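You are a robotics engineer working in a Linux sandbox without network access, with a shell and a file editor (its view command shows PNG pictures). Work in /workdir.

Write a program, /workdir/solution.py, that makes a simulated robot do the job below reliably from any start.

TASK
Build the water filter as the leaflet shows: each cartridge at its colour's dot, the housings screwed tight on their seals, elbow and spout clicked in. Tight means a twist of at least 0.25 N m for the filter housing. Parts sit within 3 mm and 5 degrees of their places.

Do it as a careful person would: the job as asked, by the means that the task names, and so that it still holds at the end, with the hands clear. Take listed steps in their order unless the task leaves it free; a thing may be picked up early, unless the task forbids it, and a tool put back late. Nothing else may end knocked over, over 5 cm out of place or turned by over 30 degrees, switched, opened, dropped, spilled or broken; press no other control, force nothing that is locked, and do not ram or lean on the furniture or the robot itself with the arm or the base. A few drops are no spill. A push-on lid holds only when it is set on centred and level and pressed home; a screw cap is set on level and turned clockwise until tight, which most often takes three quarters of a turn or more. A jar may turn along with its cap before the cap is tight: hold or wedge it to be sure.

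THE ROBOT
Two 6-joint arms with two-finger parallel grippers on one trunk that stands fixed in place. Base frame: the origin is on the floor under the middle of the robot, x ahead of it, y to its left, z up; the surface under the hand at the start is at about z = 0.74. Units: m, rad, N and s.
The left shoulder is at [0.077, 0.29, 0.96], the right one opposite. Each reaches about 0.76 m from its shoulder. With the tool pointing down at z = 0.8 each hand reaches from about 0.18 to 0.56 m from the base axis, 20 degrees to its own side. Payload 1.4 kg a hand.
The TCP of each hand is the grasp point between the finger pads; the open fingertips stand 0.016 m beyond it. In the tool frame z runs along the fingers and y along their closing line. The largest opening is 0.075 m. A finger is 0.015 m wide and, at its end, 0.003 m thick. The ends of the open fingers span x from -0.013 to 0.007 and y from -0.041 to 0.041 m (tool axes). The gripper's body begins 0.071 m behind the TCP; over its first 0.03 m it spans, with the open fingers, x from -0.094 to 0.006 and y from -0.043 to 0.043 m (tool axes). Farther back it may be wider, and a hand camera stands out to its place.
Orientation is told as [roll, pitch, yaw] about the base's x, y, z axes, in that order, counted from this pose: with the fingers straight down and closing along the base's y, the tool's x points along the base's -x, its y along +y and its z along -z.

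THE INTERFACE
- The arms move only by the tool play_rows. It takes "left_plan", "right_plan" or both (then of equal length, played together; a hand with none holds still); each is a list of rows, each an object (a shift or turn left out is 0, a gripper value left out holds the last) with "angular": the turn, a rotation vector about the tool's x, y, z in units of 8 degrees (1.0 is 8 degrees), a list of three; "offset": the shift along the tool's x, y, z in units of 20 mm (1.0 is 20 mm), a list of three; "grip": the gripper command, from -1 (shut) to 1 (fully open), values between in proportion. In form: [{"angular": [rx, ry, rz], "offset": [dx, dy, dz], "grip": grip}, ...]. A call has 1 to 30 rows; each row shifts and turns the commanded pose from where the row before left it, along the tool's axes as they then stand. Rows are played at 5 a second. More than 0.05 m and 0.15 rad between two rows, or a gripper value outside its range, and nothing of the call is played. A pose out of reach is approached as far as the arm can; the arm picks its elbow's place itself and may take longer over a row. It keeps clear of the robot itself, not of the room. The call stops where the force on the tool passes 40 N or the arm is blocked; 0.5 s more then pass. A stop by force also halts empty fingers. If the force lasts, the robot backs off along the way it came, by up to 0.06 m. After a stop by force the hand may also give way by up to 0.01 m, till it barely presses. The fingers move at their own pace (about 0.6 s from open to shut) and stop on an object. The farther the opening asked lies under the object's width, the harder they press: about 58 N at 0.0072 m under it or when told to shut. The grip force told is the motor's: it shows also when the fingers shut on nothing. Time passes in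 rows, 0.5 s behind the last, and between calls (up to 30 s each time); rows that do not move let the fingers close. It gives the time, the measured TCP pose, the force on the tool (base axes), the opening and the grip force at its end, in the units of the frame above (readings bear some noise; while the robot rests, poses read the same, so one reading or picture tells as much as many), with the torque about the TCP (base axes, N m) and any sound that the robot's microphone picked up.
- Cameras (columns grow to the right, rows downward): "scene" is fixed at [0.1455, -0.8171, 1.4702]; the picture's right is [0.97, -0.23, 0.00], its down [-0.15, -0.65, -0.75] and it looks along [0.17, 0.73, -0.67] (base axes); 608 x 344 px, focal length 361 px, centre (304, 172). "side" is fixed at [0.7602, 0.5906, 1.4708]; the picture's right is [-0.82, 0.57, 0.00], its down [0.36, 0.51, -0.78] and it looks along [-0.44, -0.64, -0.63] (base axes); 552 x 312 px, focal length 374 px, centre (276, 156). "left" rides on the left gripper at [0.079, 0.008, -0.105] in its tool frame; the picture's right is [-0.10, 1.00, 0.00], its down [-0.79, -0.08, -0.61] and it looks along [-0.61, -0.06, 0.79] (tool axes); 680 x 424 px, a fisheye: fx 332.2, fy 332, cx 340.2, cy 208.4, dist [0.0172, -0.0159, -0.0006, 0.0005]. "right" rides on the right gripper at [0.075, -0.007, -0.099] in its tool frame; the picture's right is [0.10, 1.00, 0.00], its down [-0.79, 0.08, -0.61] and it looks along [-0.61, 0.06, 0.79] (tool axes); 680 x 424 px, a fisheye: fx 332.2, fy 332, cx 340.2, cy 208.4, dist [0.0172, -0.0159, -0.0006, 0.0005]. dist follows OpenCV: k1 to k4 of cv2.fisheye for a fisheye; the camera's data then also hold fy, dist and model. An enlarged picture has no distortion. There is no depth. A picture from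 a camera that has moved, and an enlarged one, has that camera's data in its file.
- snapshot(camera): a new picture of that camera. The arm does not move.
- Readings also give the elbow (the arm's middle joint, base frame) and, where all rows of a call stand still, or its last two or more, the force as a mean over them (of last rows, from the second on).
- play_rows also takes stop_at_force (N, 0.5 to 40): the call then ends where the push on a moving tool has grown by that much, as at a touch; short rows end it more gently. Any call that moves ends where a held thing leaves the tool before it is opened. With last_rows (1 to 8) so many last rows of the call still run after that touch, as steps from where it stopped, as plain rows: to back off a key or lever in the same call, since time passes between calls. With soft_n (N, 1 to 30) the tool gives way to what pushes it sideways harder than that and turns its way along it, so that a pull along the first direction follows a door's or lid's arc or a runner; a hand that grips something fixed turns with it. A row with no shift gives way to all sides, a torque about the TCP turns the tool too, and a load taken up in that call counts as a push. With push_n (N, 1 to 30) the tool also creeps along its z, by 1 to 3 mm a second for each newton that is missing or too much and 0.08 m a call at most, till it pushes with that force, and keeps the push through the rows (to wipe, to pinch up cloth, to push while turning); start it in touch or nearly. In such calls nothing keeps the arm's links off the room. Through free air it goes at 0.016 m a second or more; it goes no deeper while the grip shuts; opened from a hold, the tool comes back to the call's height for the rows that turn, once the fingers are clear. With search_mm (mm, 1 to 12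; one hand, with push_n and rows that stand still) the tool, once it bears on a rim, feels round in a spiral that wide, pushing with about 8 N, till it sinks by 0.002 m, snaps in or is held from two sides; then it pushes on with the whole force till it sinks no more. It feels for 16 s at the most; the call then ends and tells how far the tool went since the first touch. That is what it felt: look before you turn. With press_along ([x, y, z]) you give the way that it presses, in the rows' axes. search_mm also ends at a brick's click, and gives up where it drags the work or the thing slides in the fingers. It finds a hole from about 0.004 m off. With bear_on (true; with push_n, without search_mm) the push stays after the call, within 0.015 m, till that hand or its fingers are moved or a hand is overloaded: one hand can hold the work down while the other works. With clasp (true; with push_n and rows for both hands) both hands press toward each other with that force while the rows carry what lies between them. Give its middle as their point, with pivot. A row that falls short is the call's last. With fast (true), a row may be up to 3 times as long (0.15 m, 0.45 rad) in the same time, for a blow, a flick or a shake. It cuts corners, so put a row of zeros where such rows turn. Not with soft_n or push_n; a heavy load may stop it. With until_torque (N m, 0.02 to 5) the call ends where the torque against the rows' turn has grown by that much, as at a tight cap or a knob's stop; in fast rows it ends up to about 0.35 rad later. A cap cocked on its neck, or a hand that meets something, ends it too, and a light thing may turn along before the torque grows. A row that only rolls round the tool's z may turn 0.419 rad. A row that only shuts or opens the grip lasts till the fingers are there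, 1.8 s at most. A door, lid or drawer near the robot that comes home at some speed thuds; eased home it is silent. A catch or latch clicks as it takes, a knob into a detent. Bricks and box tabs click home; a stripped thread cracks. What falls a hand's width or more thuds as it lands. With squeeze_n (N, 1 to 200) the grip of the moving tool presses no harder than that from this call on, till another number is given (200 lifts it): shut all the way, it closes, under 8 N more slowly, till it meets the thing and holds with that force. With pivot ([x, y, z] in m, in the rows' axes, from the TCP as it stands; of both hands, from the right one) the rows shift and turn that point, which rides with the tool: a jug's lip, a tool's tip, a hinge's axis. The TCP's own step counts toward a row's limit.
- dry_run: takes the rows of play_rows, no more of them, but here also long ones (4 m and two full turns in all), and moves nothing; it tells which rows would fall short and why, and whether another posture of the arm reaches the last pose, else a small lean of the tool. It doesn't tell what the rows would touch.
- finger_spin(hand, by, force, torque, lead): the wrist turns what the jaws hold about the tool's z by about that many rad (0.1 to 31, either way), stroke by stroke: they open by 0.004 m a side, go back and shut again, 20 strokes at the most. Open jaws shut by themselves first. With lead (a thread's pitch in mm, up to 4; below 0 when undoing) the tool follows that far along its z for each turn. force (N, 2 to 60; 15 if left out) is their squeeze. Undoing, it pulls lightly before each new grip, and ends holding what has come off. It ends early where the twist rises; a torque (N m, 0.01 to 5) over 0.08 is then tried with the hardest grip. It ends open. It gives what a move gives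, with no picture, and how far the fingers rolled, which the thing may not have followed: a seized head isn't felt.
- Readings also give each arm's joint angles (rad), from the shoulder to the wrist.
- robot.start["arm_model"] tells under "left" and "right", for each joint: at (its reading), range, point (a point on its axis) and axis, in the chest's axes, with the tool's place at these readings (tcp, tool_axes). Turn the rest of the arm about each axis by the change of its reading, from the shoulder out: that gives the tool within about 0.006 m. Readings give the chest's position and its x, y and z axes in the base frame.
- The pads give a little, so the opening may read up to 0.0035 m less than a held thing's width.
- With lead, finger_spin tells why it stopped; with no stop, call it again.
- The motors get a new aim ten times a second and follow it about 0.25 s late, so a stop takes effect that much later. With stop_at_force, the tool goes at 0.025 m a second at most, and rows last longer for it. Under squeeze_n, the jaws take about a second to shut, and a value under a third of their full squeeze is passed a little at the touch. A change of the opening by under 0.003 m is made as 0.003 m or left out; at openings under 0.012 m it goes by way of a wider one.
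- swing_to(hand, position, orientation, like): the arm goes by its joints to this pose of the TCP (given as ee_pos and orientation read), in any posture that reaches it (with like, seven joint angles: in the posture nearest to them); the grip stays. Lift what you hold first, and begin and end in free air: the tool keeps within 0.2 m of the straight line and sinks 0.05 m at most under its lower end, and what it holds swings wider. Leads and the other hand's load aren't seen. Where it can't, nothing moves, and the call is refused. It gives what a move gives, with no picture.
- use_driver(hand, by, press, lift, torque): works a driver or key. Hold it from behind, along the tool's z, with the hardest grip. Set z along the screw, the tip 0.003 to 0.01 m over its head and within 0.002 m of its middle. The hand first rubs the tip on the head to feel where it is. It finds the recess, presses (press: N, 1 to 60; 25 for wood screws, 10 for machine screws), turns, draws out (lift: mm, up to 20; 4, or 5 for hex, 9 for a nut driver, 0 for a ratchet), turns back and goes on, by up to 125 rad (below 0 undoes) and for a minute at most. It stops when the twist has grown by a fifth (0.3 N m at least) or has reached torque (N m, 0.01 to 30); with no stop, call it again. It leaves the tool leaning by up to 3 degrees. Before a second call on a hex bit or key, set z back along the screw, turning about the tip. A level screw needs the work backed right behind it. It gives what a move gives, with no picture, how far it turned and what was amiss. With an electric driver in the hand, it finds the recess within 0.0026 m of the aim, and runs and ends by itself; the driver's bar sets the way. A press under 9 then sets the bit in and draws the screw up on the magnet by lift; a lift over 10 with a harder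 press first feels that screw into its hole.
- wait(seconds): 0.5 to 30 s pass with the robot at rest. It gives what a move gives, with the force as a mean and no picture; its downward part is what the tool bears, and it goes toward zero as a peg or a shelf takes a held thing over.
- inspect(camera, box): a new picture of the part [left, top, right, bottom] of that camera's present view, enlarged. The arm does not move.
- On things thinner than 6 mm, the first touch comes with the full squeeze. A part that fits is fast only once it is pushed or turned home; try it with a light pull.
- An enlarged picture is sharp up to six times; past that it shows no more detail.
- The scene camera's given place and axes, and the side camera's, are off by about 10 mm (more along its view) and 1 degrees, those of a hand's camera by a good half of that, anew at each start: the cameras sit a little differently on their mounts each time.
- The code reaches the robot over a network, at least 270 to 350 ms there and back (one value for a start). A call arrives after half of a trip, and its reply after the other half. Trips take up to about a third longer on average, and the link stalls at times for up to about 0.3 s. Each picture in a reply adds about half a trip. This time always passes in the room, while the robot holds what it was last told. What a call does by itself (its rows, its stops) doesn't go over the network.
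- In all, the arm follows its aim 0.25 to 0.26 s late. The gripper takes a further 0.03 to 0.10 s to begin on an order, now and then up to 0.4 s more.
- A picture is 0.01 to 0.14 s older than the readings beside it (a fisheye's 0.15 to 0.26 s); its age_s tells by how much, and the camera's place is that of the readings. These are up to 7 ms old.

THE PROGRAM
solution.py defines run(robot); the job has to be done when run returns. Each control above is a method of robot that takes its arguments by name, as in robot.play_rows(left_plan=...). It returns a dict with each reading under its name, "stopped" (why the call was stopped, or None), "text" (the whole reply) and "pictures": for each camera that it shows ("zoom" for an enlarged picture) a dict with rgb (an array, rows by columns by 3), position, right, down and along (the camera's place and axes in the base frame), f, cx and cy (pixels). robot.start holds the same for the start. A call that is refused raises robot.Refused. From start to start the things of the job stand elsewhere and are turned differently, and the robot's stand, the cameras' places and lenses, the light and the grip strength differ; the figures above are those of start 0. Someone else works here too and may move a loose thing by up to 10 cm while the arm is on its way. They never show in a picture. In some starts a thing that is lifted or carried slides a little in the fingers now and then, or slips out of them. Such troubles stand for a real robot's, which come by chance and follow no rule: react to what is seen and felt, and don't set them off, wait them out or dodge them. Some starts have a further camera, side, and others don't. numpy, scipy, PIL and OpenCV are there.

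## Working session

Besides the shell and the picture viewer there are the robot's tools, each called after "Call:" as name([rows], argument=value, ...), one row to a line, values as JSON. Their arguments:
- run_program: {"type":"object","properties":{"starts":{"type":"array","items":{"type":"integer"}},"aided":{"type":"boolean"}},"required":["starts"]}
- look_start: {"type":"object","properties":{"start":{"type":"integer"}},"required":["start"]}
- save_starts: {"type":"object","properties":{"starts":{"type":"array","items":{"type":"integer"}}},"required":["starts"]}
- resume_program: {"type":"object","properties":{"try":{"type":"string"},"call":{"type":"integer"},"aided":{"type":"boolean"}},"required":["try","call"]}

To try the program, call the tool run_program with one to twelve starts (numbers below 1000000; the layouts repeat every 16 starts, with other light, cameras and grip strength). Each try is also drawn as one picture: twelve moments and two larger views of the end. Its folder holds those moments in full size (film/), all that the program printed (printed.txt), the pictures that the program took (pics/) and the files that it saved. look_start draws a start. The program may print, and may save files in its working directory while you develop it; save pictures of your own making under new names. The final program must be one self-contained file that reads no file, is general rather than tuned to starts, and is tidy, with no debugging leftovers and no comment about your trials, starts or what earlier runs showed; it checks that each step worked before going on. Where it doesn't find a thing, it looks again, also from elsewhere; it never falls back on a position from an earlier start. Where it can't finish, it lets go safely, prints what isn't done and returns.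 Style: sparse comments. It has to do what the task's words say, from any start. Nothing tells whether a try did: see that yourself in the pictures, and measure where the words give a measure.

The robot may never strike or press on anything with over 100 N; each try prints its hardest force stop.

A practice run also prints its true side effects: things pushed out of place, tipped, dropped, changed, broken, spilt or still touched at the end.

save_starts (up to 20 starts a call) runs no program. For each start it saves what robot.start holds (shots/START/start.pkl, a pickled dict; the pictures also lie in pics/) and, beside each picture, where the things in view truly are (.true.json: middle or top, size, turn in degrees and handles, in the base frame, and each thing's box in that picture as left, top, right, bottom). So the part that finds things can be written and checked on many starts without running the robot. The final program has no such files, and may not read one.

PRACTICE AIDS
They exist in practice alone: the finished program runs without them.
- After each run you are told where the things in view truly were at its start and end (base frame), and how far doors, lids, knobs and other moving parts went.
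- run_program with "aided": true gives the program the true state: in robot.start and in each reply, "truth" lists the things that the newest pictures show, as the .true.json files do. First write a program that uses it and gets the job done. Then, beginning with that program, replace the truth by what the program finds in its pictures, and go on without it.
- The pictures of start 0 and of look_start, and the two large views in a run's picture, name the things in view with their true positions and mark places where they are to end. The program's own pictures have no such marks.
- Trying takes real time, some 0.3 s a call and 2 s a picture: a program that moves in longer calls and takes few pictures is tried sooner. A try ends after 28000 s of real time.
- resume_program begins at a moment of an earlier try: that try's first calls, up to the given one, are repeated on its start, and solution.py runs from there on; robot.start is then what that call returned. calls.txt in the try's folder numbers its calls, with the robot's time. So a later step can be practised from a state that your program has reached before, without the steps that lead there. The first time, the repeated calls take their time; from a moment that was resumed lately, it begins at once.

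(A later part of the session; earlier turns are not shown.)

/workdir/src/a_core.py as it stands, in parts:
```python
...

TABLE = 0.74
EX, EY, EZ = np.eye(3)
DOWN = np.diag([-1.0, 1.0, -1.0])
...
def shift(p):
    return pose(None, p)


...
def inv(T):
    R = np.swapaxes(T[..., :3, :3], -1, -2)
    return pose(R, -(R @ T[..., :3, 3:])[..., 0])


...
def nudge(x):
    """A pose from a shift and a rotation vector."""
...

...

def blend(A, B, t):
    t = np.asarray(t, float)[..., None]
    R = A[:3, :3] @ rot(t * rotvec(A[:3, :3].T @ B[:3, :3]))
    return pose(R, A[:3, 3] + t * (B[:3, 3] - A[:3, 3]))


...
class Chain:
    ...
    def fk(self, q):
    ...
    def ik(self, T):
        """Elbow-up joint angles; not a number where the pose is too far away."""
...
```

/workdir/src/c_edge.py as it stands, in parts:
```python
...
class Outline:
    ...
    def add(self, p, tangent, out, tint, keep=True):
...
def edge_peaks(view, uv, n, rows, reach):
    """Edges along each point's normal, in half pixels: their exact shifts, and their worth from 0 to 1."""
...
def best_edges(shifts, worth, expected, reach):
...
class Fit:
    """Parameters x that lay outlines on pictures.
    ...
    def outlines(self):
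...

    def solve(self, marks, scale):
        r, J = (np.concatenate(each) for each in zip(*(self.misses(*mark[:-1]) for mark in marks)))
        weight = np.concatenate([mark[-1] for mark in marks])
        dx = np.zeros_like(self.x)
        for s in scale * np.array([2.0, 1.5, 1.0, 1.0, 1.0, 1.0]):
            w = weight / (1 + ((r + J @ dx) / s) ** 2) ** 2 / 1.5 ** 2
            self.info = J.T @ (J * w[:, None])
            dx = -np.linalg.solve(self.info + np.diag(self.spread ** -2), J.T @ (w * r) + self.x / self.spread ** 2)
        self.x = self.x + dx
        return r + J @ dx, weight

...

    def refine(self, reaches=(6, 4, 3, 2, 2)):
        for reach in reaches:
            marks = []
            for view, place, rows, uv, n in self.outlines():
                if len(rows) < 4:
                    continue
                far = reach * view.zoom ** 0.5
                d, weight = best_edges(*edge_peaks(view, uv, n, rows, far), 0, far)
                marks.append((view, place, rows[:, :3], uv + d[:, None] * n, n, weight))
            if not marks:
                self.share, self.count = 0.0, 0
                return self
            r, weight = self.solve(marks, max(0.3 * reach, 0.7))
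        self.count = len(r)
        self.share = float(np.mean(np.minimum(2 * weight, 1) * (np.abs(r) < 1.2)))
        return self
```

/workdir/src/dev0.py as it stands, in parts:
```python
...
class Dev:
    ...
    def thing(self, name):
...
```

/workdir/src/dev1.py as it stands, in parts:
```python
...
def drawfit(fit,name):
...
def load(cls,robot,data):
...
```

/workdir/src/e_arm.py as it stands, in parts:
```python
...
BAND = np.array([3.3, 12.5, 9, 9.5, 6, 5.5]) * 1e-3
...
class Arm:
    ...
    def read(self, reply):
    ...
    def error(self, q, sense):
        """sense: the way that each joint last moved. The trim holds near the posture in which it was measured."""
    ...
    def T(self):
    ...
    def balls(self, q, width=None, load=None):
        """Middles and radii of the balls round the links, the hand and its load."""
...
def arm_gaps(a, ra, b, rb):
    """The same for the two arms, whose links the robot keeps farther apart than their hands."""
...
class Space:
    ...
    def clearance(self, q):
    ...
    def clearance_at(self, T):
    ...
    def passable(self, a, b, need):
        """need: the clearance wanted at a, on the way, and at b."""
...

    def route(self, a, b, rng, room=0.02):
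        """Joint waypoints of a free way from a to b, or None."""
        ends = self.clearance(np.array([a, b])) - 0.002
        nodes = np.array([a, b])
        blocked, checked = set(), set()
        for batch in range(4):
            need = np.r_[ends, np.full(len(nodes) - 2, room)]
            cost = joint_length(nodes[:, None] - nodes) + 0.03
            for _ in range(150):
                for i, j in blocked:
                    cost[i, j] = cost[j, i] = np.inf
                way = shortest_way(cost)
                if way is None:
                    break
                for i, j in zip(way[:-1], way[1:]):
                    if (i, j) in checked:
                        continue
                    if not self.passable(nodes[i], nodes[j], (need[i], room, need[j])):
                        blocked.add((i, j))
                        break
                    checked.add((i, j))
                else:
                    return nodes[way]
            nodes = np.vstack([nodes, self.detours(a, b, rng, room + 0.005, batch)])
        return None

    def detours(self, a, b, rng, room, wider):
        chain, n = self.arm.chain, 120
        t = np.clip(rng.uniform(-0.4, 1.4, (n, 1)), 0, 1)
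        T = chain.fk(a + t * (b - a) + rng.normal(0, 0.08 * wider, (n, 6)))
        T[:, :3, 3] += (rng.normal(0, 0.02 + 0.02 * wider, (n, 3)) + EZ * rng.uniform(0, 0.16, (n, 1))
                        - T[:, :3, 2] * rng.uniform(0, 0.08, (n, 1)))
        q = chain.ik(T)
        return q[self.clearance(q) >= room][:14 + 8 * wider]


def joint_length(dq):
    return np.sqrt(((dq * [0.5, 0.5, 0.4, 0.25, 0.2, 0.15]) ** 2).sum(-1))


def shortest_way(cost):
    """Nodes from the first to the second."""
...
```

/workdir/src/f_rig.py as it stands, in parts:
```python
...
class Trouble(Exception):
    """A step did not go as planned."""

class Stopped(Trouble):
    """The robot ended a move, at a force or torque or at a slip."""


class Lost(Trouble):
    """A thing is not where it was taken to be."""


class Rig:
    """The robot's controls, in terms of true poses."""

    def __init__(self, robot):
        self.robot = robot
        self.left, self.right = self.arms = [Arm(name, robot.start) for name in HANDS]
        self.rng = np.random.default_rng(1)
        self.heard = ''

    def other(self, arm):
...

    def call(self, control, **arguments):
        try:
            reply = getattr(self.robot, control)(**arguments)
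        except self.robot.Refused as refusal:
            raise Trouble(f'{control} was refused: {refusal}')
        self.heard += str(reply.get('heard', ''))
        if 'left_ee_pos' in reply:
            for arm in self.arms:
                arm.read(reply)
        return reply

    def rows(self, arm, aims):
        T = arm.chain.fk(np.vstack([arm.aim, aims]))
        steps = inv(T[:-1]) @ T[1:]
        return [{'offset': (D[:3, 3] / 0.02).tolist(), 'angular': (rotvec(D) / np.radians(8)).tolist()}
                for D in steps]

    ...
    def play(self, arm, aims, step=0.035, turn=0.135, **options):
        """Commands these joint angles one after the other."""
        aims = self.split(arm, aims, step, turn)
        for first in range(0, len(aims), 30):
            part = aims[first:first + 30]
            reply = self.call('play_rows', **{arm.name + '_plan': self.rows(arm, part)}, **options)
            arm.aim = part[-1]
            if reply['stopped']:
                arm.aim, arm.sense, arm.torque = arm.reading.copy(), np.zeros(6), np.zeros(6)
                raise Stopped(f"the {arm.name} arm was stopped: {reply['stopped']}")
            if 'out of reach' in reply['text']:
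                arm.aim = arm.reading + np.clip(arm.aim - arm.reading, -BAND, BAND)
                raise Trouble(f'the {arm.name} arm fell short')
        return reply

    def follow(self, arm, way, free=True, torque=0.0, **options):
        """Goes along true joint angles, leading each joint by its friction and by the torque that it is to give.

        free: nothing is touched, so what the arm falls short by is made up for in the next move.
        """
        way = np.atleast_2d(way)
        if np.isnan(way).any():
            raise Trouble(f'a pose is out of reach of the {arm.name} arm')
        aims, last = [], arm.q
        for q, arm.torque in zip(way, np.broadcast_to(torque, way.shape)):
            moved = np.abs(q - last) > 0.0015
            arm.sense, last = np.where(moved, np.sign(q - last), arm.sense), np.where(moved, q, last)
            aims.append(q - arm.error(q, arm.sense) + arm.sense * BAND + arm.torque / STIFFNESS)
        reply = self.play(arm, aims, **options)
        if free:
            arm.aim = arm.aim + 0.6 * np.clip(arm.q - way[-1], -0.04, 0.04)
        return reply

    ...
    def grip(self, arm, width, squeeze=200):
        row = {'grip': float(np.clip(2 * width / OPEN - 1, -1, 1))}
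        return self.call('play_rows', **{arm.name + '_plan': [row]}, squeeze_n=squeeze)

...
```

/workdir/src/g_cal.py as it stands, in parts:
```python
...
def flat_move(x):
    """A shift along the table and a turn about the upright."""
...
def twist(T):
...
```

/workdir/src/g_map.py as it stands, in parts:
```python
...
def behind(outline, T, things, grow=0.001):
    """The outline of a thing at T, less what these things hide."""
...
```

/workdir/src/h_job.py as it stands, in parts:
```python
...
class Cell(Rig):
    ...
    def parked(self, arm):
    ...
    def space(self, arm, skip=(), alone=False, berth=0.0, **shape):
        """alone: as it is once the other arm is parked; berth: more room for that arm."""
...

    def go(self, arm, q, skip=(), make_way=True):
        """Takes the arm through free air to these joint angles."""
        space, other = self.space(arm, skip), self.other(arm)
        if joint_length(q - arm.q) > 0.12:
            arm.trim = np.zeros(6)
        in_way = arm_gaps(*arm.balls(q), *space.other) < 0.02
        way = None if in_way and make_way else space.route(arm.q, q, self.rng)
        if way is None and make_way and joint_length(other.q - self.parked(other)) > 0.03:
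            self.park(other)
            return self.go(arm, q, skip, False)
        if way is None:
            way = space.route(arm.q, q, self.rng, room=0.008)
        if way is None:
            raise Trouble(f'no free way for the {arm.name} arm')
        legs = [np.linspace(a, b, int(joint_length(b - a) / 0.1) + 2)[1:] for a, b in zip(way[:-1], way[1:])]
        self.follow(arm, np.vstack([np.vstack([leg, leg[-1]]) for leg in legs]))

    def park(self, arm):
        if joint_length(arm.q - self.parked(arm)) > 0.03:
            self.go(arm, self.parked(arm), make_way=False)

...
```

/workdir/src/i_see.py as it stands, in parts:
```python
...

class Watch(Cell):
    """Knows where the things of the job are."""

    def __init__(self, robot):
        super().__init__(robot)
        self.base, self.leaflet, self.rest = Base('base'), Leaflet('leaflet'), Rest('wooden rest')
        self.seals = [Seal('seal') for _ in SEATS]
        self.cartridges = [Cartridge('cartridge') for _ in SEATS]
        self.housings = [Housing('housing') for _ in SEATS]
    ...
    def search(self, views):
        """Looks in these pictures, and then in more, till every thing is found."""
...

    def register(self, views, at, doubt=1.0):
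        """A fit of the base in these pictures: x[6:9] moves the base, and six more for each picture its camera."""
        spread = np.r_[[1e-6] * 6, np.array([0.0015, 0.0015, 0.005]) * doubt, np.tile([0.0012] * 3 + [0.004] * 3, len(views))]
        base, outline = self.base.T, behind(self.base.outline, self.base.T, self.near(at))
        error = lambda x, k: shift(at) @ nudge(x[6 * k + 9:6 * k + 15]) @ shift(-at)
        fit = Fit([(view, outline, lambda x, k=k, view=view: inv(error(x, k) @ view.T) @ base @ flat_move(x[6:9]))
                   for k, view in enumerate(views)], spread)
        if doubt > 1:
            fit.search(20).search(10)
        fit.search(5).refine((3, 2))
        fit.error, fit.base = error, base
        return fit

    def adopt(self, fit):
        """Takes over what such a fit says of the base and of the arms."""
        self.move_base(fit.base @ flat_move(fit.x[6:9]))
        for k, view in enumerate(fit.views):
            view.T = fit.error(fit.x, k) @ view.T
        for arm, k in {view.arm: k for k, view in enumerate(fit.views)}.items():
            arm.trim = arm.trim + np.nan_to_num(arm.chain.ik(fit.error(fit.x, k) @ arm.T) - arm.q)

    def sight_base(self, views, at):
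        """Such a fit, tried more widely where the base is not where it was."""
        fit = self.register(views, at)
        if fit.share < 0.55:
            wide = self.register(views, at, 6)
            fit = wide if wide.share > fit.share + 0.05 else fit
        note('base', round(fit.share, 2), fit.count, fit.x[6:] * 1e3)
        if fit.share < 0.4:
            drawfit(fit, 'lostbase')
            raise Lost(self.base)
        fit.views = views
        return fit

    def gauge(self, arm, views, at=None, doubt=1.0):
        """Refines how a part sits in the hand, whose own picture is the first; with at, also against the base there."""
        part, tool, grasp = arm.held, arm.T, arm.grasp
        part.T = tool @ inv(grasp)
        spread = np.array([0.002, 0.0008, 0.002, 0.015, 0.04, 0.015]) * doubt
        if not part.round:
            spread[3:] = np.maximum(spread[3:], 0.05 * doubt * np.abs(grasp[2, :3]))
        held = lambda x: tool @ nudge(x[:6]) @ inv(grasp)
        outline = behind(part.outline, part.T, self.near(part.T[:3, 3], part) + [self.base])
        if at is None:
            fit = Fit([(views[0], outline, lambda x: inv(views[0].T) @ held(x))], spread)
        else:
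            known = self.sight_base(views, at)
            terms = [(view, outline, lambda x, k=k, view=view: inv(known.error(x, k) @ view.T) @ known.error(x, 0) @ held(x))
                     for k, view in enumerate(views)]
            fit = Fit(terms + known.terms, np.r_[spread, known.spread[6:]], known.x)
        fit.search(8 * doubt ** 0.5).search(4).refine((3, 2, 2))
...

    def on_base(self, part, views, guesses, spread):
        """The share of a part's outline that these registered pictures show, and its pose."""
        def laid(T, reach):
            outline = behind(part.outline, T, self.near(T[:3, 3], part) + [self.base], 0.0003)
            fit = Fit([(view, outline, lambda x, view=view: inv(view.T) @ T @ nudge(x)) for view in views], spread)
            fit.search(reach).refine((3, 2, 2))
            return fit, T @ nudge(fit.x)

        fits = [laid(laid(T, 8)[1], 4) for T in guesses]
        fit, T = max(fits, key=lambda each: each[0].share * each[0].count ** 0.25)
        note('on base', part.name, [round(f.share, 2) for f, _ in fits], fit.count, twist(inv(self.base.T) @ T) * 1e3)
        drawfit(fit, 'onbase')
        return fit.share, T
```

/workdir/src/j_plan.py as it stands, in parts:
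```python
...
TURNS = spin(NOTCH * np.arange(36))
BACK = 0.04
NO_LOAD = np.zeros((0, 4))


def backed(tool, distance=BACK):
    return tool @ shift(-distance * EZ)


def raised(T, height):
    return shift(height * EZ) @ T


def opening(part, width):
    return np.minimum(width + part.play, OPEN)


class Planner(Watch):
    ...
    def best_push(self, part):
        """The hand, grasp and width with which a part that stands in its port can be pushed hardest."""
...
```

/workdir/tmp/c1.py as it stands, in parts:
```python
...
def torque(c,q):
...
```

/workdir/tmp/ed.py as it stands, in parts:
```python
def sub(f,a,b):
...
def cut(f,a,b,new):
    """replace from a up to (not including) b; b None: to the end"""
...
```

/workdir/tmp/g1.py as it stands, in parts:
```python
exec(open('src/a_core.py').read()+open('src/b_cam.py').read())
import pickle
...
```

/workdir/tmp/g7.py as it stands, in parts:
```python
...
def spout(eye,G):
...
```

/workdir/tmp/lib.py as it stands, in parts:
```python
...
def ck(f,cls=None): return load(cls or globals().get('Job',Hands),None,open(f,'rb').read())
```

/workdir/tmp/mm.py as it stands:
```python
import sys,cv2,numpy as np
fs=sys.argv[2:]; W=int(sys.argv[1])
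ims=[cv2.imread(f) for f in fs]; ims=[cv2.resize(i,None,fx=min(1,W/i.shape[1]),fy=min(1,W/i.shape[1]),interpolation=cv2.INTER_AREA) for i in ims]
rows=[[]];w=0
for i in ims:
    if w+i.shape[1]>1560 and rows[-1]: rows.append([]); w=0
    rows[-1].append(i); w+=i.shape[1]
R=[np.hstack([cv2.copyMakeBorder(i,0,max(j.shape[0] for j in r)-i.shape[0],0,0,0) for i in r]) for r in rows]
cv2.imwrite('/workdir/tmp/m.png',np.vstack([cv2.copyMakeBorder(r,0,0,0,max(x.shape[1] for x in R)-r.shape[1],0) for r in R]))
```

```bash
cd /workdir; R=runs/045_start27; python tmp/mm.py 380 $R/f063_gauge.jpg $R/f065_gauge.jpg $R/f068_aim.jpg $R/f076_gauge.jpg; cp tmp/m.png tmp/a.png; python tmp/mm.py 1500 tmp/a.png $R/f083_gauge.jpg; grep -A12 Traceback runs/045_start21/note.txt runs/045_start28/note.txt | grep 'line\|self\.' | cut -c1-170; grep seize $R/note.txt
```

```text
runs/045_start21/note.txt-  File "solution.py", line 2488, in run
runs/045_start21/note.txt-  File "solution.py", line 2368, in plug_in
runs/045_start21/note.txt-    self.go(arm, arm.chain.ik(backed(part.T @ grasp)))
runs/045_start21/note.txt-  File "solution.py", line 1568, in go
runs/045_start21/note.txt-    return self.go(arm, q, skip, False)
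runs/045_start21/note.txt-  File "solution.py", line 1572, in go
runs/045_start28/note.txt-  File "solution.py", line 2488, in run
runs/045_start28/note.txt-  File "solution.py", line 2352, in plug_in
runs/045_start28/note.txt-    arm, seat = self.bring(part, seat)
runs/045_start28/note.txt-  File "solution.py", line 2057, in bring
runs/045_start28/note.txt-    self.hand_over(arm, part, *self.best_meeting(arm, part, hold, ends))
runs/045_start28/note.txt-  File "solution.py", line 2117, in hand_over
runs/045_start28/note.txt-    self.go(taker, taker.chain.ik(backed(part.T @ grasp)), make_way=False)
[61] seize [-0.8821 -0.0345 -0.2912 -1.754   2.6093  0.163 ] 0.0086 0.01
[73] seize [-0.46    0.1003  0.1928 -0.903   1.2376 -0.2811] 0.031 0.032
    self.seize(arm, part, grasp, width)
  File "solution.py", line 2079, in seize
```

View /workdir/tmp/m.png

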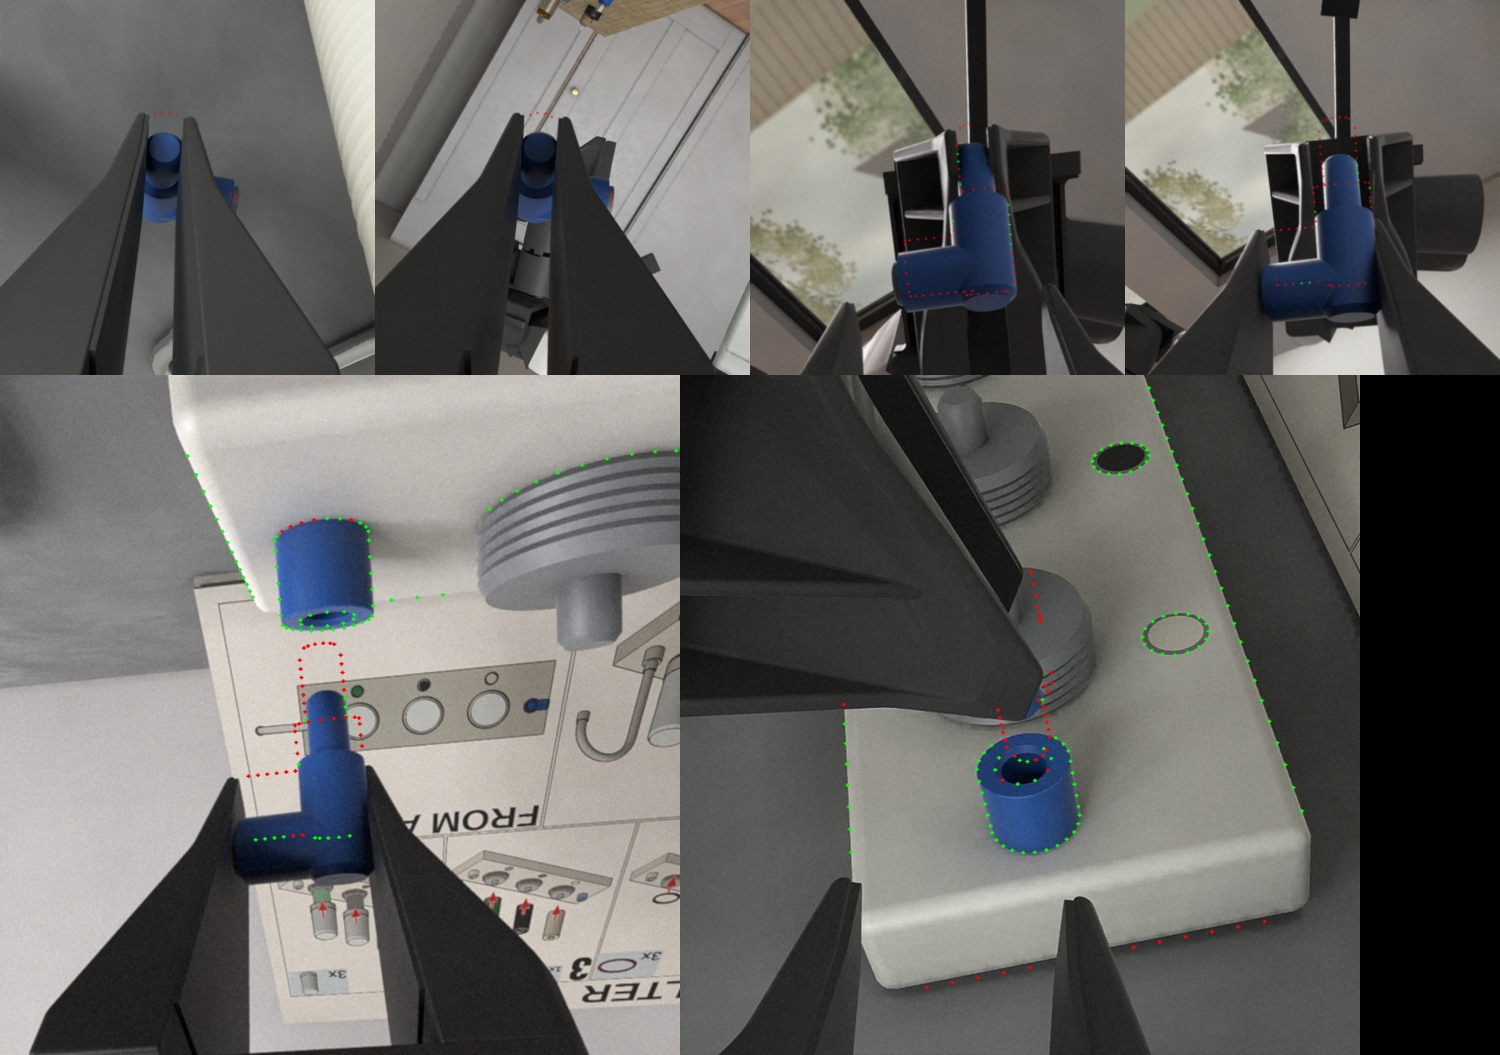

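```bash
cd /workdir; cat > tmp/q6.py <<'EOF'
exec(open('/workdir/tmp/lib.py').read())
def note(*a): pass
c=ck('runs/045_start21/ck0205.pkl')
arm,grasp,w=c.best_push(c.spout); print(arm.name,grasp[:3,2:].T,w,arm.width)
q=arm.chain.ik(backed(c.spout.T@grasp)); s=c.space(arm)
print(s.clearance(np.array([arm.q,q])), [s.clearance_at(backed(c.spout.T@grasp,d)).round(3) for d in np.arange(0,.2,.02)])
print([s.clearance_at(raised(backed(c.spout.T@grasp),d)).round(3) for d in np.arange(0,.2,.02)])
print([s.clearance_at(backed(arm.T,d)).round(3) for d in np.arange(0,.2,.02)],arm.q,q)
c=ck('runs/045_start28/ck0135.pkl'); a=c.left; s=c.space(a); print(s.clearance(a.q),a.q,c.right.q,c.right.T[:3,3],a.T[:3,3])
for r in ('045_start20','045_start27','045_start21','045_start28'):
    L=pickle.load(open(f'runs/{r}/log.pkl','rb')); print(r,len(L),time.ctime(L[0]['wall']),time.ctime(L[-1]['wall']),L[-1]['cpu'])
EOF
python tmp/q6.py
```

```text
right [[-0.342   0.     -0.9397]
 [ 0.0023 -0.      0.1334]] 0.012 0.028
[0.05   0.0064] [array([0.007]), array([0.006]), array([0.006]), array([-1.]), array([-1.]), array([-1.]), array([-1.]), array([-1.]), array([-1.]), array([-1.])]
[array([0.006]), array([-1.]), array([-1.]), array([-1.]), array([-1.]), array([-1.]), array([-1.]), array([-1.]), array([-1.]), array([-1.])]
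[array([0.05]), array([-1.]), array([-1.]), array([-1.]), array([-1.]), array([-1.]), array([-1.]), array([-1.]), array([-1.]), array([-1.])] [ 0.424   0.2542  2.5405 -0.5862  1.9029 -1.6587] [ 0.1607  0.9296  0.6129  1.4623  1.244  -1.132 ]
[0.05] [ 0.9732  0.9747  1.6936 -0.7342  2.0609  1.9512] [ 0.3391 -0.0371  2.1576 -0.3776  0.7323 -0.6604] [ 0.4449 -0.052   1.0804] [ 0.4521 -0.1997  0.8478]
045_start20 115 Fri Dec 25 19:46:11 2026 Fri Dec 25 19:49:34 2026 45.229406123
045_start27 120 Fri Dec 25 19:46:09 2026 Fri Dec 25 19:49:51 2026 44.150643489
045_start21 205 Fri Dec 25 19:46:13 2026 Fri Dec 25 19:52:02 2026 61.919411529
045_start28 135 Fri Dec 25 19:46:13 2026 Fri Dec 25 19:50:11 2026 46.091548304
```

```bash
cd /workdir; cp -r src tmp/src_bak1; cat > tmp/e1.py <<'EOF'
exec(open('/workdir/tmp/ed.py').read())
# ---- fits
cut('c_edge.py','    def refine(self',None,'''    def marks(self, reach):
        for view, place, rows, uv, n in self.outlines():
            if len(rows) >= 4:
                far = reach * view.zoom ** 0.5
                d, weight = best_edges(*edge_peaks(view, uv, n, rows, far), 0, far)
                yield view, place, rows[:, :3], uv + d[:, None] * n, n, weight

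    def refine(self, reaches=(6, 4, 3, 2, 2)):
        """Draws the outlines onto the nearest edges; a last reach of 0 only counts the points that lie on one."""
        self.share, self.count = 0.0, 0
        for reach in reaches:
            marks = list(self.marks(reach or 2))
            if not marks:
                return self
            r, weight = self.solve(marks, max(0.3 * reach, 0.7), reach > 0)
        self.count = len(r)
        self.share = float(np.mean(np.minimum(2 * weight, 1) * (np.abs(r) < 1.2)))
        return self

    @property
    def worth(self):
        return self.share * self.count ** 0.25
''')
sub('c_edge.py','def solve(self, marks, scale):','def solve(self, marks, scale, move=True):')
sub('c_edge.py','for s in scale * np.array([2.0, 1.5, 1.0, 1.0, 1.0, 1.0]):','for s in scale * np.array([2.0, 1.5, 1.0, 1.0, 1.0, 1.0] * move):')
# ---- routes
cut('e_arm.py','    def route(self','def joint_length','''    def route(self, a, b, rng, room=0.02):
        """Joint waypoints of a free way from a to b, or None."""
        nodes = np.array([a, b])
        blocked, checked = set(), set()
        for batch in range(5):
            need = np.minimum(self.clearance(nodes) - 0.002, room)
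            cost = joint_length(nodes[:, None] - nodes) + 0.03 + 4 * (room - need)
            for _ in range(150):
                for i, j in blocked:
                    cost[i, j] = cost[j, i] = np.inf
                way = shortest_way(cost)
                if way is None:
                    break
                for i, j in zip(way[:-1], way[1:]):
                    if (i, j) in checked:
                        continue
                    if not self.passable(nodes[i], nodes[j], (need[i], room, need[j])):
                        blocked.add((i, j))
                        break
                    checked.add((i, j))
                else:
                    return nodes[way]
            nodes = np.vstack([nodes, self.detours(a, b, rng, room + 0.005, batch),
                               *(self.exits(end, rng, room, batch) for end in (a, b))])
        return None

    def detours(self, a, b, rng, room, wider):
        chain, n = self.arm.chain, 120
        t = np.clip(rng.uniform(-0.4, 1.4, (n, 1)), 0, 1)
        T = chain.fk(a + t * (b - a) + rng.normal(0, 0.08 * wider, (n, 6)))
        T[:, :3, 3] += (rng.normal(0, 0.02 + 0.02 * wider, (n, 3)) + EZ * rng.uniform(0, 0.16, (n, 1))
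                        - T[:, :3, 2] * rng.uniform(0, 0.08, (n, 1)))
        q = chain.ik(T)
        return q[self.clearance(q) >= room][:14 + 8 * wider]

    def exits(self, q, rng, room, wider):
        """Freer postures that can be got to straight from a narrow place."""
        T, here = self.arm.chain.fk(q), self.clearance(q)[0]
        if here > room + 0.005:
            return np.zeros((0, 6))
        near = q + rng.normal(size=(200, 6)) * rng.uniform(0.02, 0.25, (200, 1))
        if not wider:
            near = self.arm.chain.ik(np.array([move(T, d) for move in (backed, raised) for d in (0.03, 0.06, 0.12)]))
        free = self.clearance(near)
        order = [k for k in np.argsort(joint_length(near - q) - 8 * np.minimum(free, room + 0.005))[:25] if free[k] > here + 0.003]
        good = (near[k] for k in order if self.passable(q, near[k], (here - 0.002, room, free[k] - 0.002)))
        return np.reshape(list(islice(good, 3)), (-1, 6))


''')
cut('j_plan.py','def backed(tool','def opening','')
sub('j_plan.py','BACK = 0.04\n','')
sub('a_core.py','def blend(A','''def backed(tool, distance=BACK):
    return tool @ shift(-distance * EZ)


def raised(T, height):
    return shift(height * EZ) @ T


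def blend(A''')
sub('a_core.py','TABLE = 0.74\n','TABLE, BACK = 0.74, 0.04\n')
# ---- rig
cut('f_rig.py','class Stopped(','class Rig','''class Stopped(Trouble):
    """The robot ended a move at a force or a torque."""


class Short(Trouble):
    """The robot did not go all the way."""


class Lost(Trouble):
    """A thing is not where it was taken to be."""

    def __init__(self, thing, why='is not where it was'):
        super().__init__(f'the {thing.name} {why}')
        self.thing = thing


''')
cut('f_rig.py','    def call(self','    def rows(','''    def call(self, control, moving=None, **arguments):
        try:
            reply = getattr(self.robot, control)(**arguments)
        except self.robot.Refused as refusal:
            raise Trouble(f'{control} was refused: {refusal}')
        self.heard += str(reply.get('heard', ''))
        stopped = reply.get('stopped') or ''
        if 'left_ee_pos' in reply:
            for arm in self.arms:
                arm.read(reply)
        if stopped and moving:
            moving.aim, moving.sense, moving.torque = moving.reading.copy(), np.zeros(6), np.zeros(6)
        for arm in self.arms:
            if arm.held and (arm.width < 0.4 * arm.span or arm is moving and 'left the tool' in stopped):
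                part, arm.held = arm.held, None
                raise Lost(part, 'slipped out of the fingers')
        if stopped and moving:
            raise Stopped(f'the {moving.name} arm was {stopped}')
        return reply

''')
cut('f_rig.py',"            reply = self.call('play_rows', **{arm.name + '_plan': self.rows","    def follow(",'''            rows, arm.aim = self.rows(arm, part), part[-1]
            reply = self.call('play_rows', arm, **{arm.name + '_plan': rows}, **options)
            if 'out of reach' in reply['text']:
                arm.aim = arm.reading + np.clip(arm.aim - arm.reading, -BAND, BAND)
                raise Short(f'the {arm.name} arm fell short')
        return reply

''')
sub('f_rig.py',"return self.call('play_rows', **{arm.name + '_plan': [row]}","return self.call('play_rows', arm, **{arm.name + '_plan': [row]}")
# ---- cell
cut('h_job.py','    def go(self','    def park(','''    def go(self, arm, q, make_way=True):
        """Takes the arm through free air to these joint angles."""
        for berth in (0.0, 0.01, 0.02):
            way = self.find_way(arm, q, make_way, berth)
            legs = [np.linspace(a, b, int(joint_length(b - a) / 0.1) + 2)[1:] for a, b in zip(way[:-1], way[1:])]
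            try:
                return self.follow(arm, np.vstack([np.vstack([leg, leg[-1]]) for leg in legs]))
            except Short as short:
                note(short)
        raise Short(f'the {arm.name} arm keeps falling short')

    def find_way(self, arm, q, make_way, berth):
        space, other = self.space(arm, berth=berth), self.other(arm)
        if np.isnan(q).any():
            raise Trouble(f'a pose is out of reach of the {arm.name} arm')
        if joint_length(q - arm.q) > 0.12:
            arm.trim = np.zeros(6)
        make_way = make_way and joint_length(other.q - self.parked(other)) > 0.03
        in_way = make_way and (berth or arm_gaps(*arm.balls(q), *space.other) < 0.02)
        way = None if in_way else space.route(arm.q, q, self.rng)
        if way is None and make_way:
            self.park(other)
            return self.find_way(arm, q, False, berth)
        if way is None:
            way = space.route(arm.q, q, self.rng, room=0.008)
        if way is None:
            raise Trouble(f'no free way for the {arm.name} arm')
        return way

''')
# ---- watch
cut('i_see.py','    def register(self','    def adopt(','''    def camera_errors(self, views, at, doubt=1.0):
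        """A fit without terms: x[:6] is free for a part, x[6:9] moves the base, and six more each picture's camera."""
        base = np.array([0.0015, 0.0015, 0.005]) * doubt
        fit = Fit([], np.r_[[1e-6] * 6, base, np.tile([0.0012] * 3 + [0.004] * 3, len(views))])
        fit.error = lambda x, k: shift(at) @ nudge(x[6 * k + 9:6 * k + 15]) @ shift(-at)
        fit.views, fit.base = views, self.base.T
        return fit

    def register(self, views, at, doubt=1.0):
        """Such a fit of the base in these pictures."""
        fit, outline = self.camera_errors(views, at, doubt), behind(self.base.outline, self.base.T, self.near(at))
        fit.terms = [(view, outline, lambda x, k=k, view=view: inv(fit.error(x, k) @ view.T) @ fit.base @ flat_move(x[6:9]))
                     for k, view in enumerate(views)]
        if doubt > 1:
            fit.search(20).search(10)
        return fit.search(5).refine((3, 2))

''')
cut('i_see.py','''        fit.views = views
        return fit

    def gauge''','    def on_base(','''        return fit

    def gauge(self, arm, views, at=None):
        """Finds how a part sits in the hand, whose own picture is the first; with at, also against the base there.

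        Gives the share of the part's outline that was seen.
        """
        part, tool = arm.held, arm.T
        part.T = tool @ inv(arm.grasp)
        known = self.camera_errors(views, tool[:3, 3]) if at is None else self.sight_base(views, at)
        spread = np.array([0.002, 0.0008, 0.002, 0.015, 0.04, 0.015])
        if not part.round:
            spread[3:] = np.maximum(spread[3:], 0.05 * np.abs(arm.grasp[2, :3]))
        outline = behind(part.outline, part.T, self.near(part.T[:3, 3], part) + [self.base])

        def laid(grasp, others):
            held = lambda x: known.error(x, 0) @ tool @ nudge(x[:6]) @ inv(grasp)
            terms = [(view, outline, lambda x, k=k, view=view: inv(known.error(x, k) @ view.T) @ held(x))
                     for k, view in enumerate(views)]
            fit = Fit(terms + others, np.r_[spread, known.spread[6:]], known.x).search(8).search(4).refine((3, 2))
            fit.terms, fit.grasp = terms, grasp @ inv(nudge(fit.x[:6]))
            return fit.refine([0])

        fit = laid(arm.grasp, known.terms)
        if fit.share < 0.6 or fit.count < 20:
            note('gauge first', round(fit.share, 2), fit.count)
            tried = [laid(arm.grasp @ nudge(slide), []) for slide in SLIDES]
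            wide = laid(max(tried, key=lambda each: each.worth).grasp, known.terms)
            fit = wide if wide.worth > 1.1 * fit.worth else fit
        note('gauge', part.name, round(fit.share, 2), fit.count, twist(inv(fit.grasp) @ arm.grasp) * 1e3, fit.x[6:15] * 1e3)
        drawfit(fit, 'gauge')
        share = fit.share * min(1, fit.count / 30)
        if share > 0.3:
            known.x, arm.grasp = fit.x, fit.grasp
        self.adopt(known)
        part.T = arm.T @ inv(arm.grasp)
        return share

''')
sub('i_see.py','key=lambda each: each[0].share * each[0].count ** 0.25)','key=lambda each: each[0].worth)')
sub('i_see.py','''class Watch(Cell):''','''SLIDES = [np.array([x, 0, z, 0, turn, 0]) for turn in (0, -0.18, 0.18)
          for x, z in [(0, 0), *(0.008 * np.array([np.cos(a), np.sin(a)]) for a in np.arange(6) * np.pi / 3)]]


class Watch(Cell):''')
EOF
python tmp/e1.py; cat > tmp/q6.py <<'EOF'
exec(open('/workdir/tmp/lib.py').read())
def note(*a): pass
c=ck('runs/045_start21/ck0205.pkl')
arm,grasp,w=c.best_push(c.spout)
q=arm.chain.ik(backed(c.spout.T@grasp)); s=c.space(arm)
for k in range(3):
    t=time.time(); print(s.route(arm.q,q,c.rng), time.time()-t)
EOF
python tmp/q6.py; python tmp/q1.py 0 16 sch
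```

```text
[[ 0.424   0.2542  2.5405 -0.5862  1.9029 -1.6587]
 [ 0.5358  0.1277  1.7242  0.4824  1.7656 -1.5002]
 [ 0.1901  0.9472  0.575   1.4272  1.149  -1.1245]
 [ 0.1607  0.9296  0.6129  1.4623  1.244  -1.132 ]] 0.7893714904785156
[[ 0.424   0.2542  2.5405 -0.5862  1.9029 -1.6587]
 [ 0.4371  0.1537  2.067   0.2926  1.8293 -1.5057]
 [ 0.3029  0.7888  0.6204  1.3582  1.279  -1.1673]
 [ 0.1607  0.9296  0.6129  1.4623  1.244  -1.132 ]] 0.6108293533325195
[[ 0.424   0.2542  2.5405 -0.5862  1.9029 -1.6587]
 [ 0.4519  0.2907  1.849   0.599   1.6802 -1.3997]
 [ 0.2334  0.93    0.5961  1.4061  1.1709 -1.2019]
 [ 0.1607  0.9296  0.6129  1.4623  1.244  -1.132 ]] 0.5422694683074951
16 B 0.55 0.07  -94 | LR>LR1.1 LR>LR1.3 LR>LR H  | .R>LR H  .R>LR0.1 LR>LR0.0 | L.>LR0.1 LR>LR0.1 LR>LR0.3 9
17 B 0.46 0.02  129 | LR>LR1.0 LR>LR1.0 LR>LR1.0 | .R>LR0.1 LR>LR0.1 LR>LR0.1 | L.>LR0.1 LR>LR0.2 L.>LR0.1 12
18 B 0.49 -0.02  -90 | LR>LR0.8 LR>LR0.9 .R>LR1.0 | .R>LR0.1 .R>LR0.1 LR>LR0.0 | LR>LR0.3 ..>LR H  --- 10
19 B 0.47 0.01   59 | LR>LR1.0 LR>LR1.0 LR>LR0.9 | LR>LR0.1 LR>LR0.1 LR>LR0.1 | L.>LR H  L.>LR0.2 L.>LR0.1 13
20 B 0.48 0.05  -88 | LR>LR0.7 LR>LR0.7 LR>LR0.8 | LR>LR0.1 .R>LR0.1 LR>LR0.0 | L.>LR0.1 L.>LR0.1 L.>LR H  12
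21 B 0.57 -0.04 -105 | LR>LR H  LR>LR H  LR>LR0.8 | .R>LR0.1 .R>LR0.1 LR>LR0.0 | L.>LR0.1 LR>LR0.1 --- 8
22 B 0.51 0.07  -82 | LR>LR0.7 LR>LR0.7 LR>LR0.8 | LR>LR0.1 LR>LR0.1 LR>LR0.0 | L.>LR0.1 LR>LR0.4 L.>LR0.3 10
23 B 0.42 -0.04  -88 | LR>LR0.7 LR>LR0.8 LR>LR0.7 | LR>LR0.1 .R>LR0.1 LR>LR0.0 | L.>LR0.1 LR>LR H  LR>LR0.1 13
24 B 0.53 0.05  -73 | LR>LR0.8 LR>LR0.9 LR>LR0.8 | .R>LR0.1 .R>LR0.1 LR>LR0.0 | LR>LR0.1 L.>LR0.2 L.>LR0.1 10
25 B 0.45 0.17   75 | LR>LR0.8 LR>LR0.8 LR>L.0.8 | LR>LR0.1 LR>LR0.1 LR>LR0.1 | L.>LR0.2 LR>LR0.1 L.>LR H  13
26 B 0.59 0.03  103 | LR>LR0.8 LR>LR0.8 LR>LR0.8 | LR>LR0.0 LR>LR0.0 LR>LR0.0 | LR>LR0.1 L.>LR0.1 L.>LR0.1 9
27 B 0.55 0.10   92 | LR>LR1.0 LR>LR0.8 L.>LR0.8 | LR>LR0.0 .R>LR0.1 LR>LR0.1 | L.>LR H  L.>LR0.1 LR>LR0.1 11
28 B 0.56 -0.09  121 | LR>.R0.9 LR>LR0.8 LR>LR0.8 | .R>LR0.1 LR>LR0.1 .R>LR0.1 | LR>LR H  LR>LR0.1 L.>LR H  10
29 B 0.48 -0.01 -107 | LR>LR0.8 LR>LR0.8 LR>LR0.8 | LR>LR0.1 .R>LR0.1 LR>LR0.0 | LR>LR1.5 L.>LR H  L.>LR0.1 11
30 B 0.47 -0.02  117 | LR>LR1.1 LR>LR1.0 .R>LR1.2 | LR>LR0.0 .R>LR0.1 LR>LR0.1 | L.>LR H  LR>LR H  L.>LR0.9 12
31 B 0.39 -0.09  -85 | LR>LR0.8 LR>LR0.8 LR>LR0.8 | .R>LR0.1 .R>LR0.1 LR>LR0.1 | LR>LR0.1 LR>LR0.2 LR>LR0.1 13
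```

```bash
cd /workdir && ls && wc -l src/*.py && cat mk.sh
```

```text
__pycache__
exp1.py
exp2.py
exp3.py
exp4.py
exp5.py
exp6.py
exp7.py
exp8.py
mk.sh
pics
runs
shots
solution.py
src
start0
tmp
   184 src/a_core.py
    81 src/b_cam.py
   270 src/c_edge.py
    93 src/d_shapes.py
    58 src/dev0.py
    85 src/dev1.py
   271 src/e_arm.py
   256 src/e_parts.py
   144 src/f_rig.py
    88 src/g_cal.py
   183 src/g_map.py
   160 src/h_job.py
   226 src/i_see.py
   138 src/j_plan.py
   150 src/k_hands.py
   209 src/l_job.py
  2596 total
#!/bin/sh
# mk.sh [-c checkpoint.pkl] extra files
cd /workdir
if [ "$1" = "-c" ]; then python -c "import base64,sys;print('STATE=',base64.b64encode(open(sys.argv[1],'rb').read()))" $2 > tmp/state.py; shift; shift; S=tmp/state.py; fi
cat src/[a-z]_*.py $S "$@" > solution.py && python -m py_compile solution.py
```

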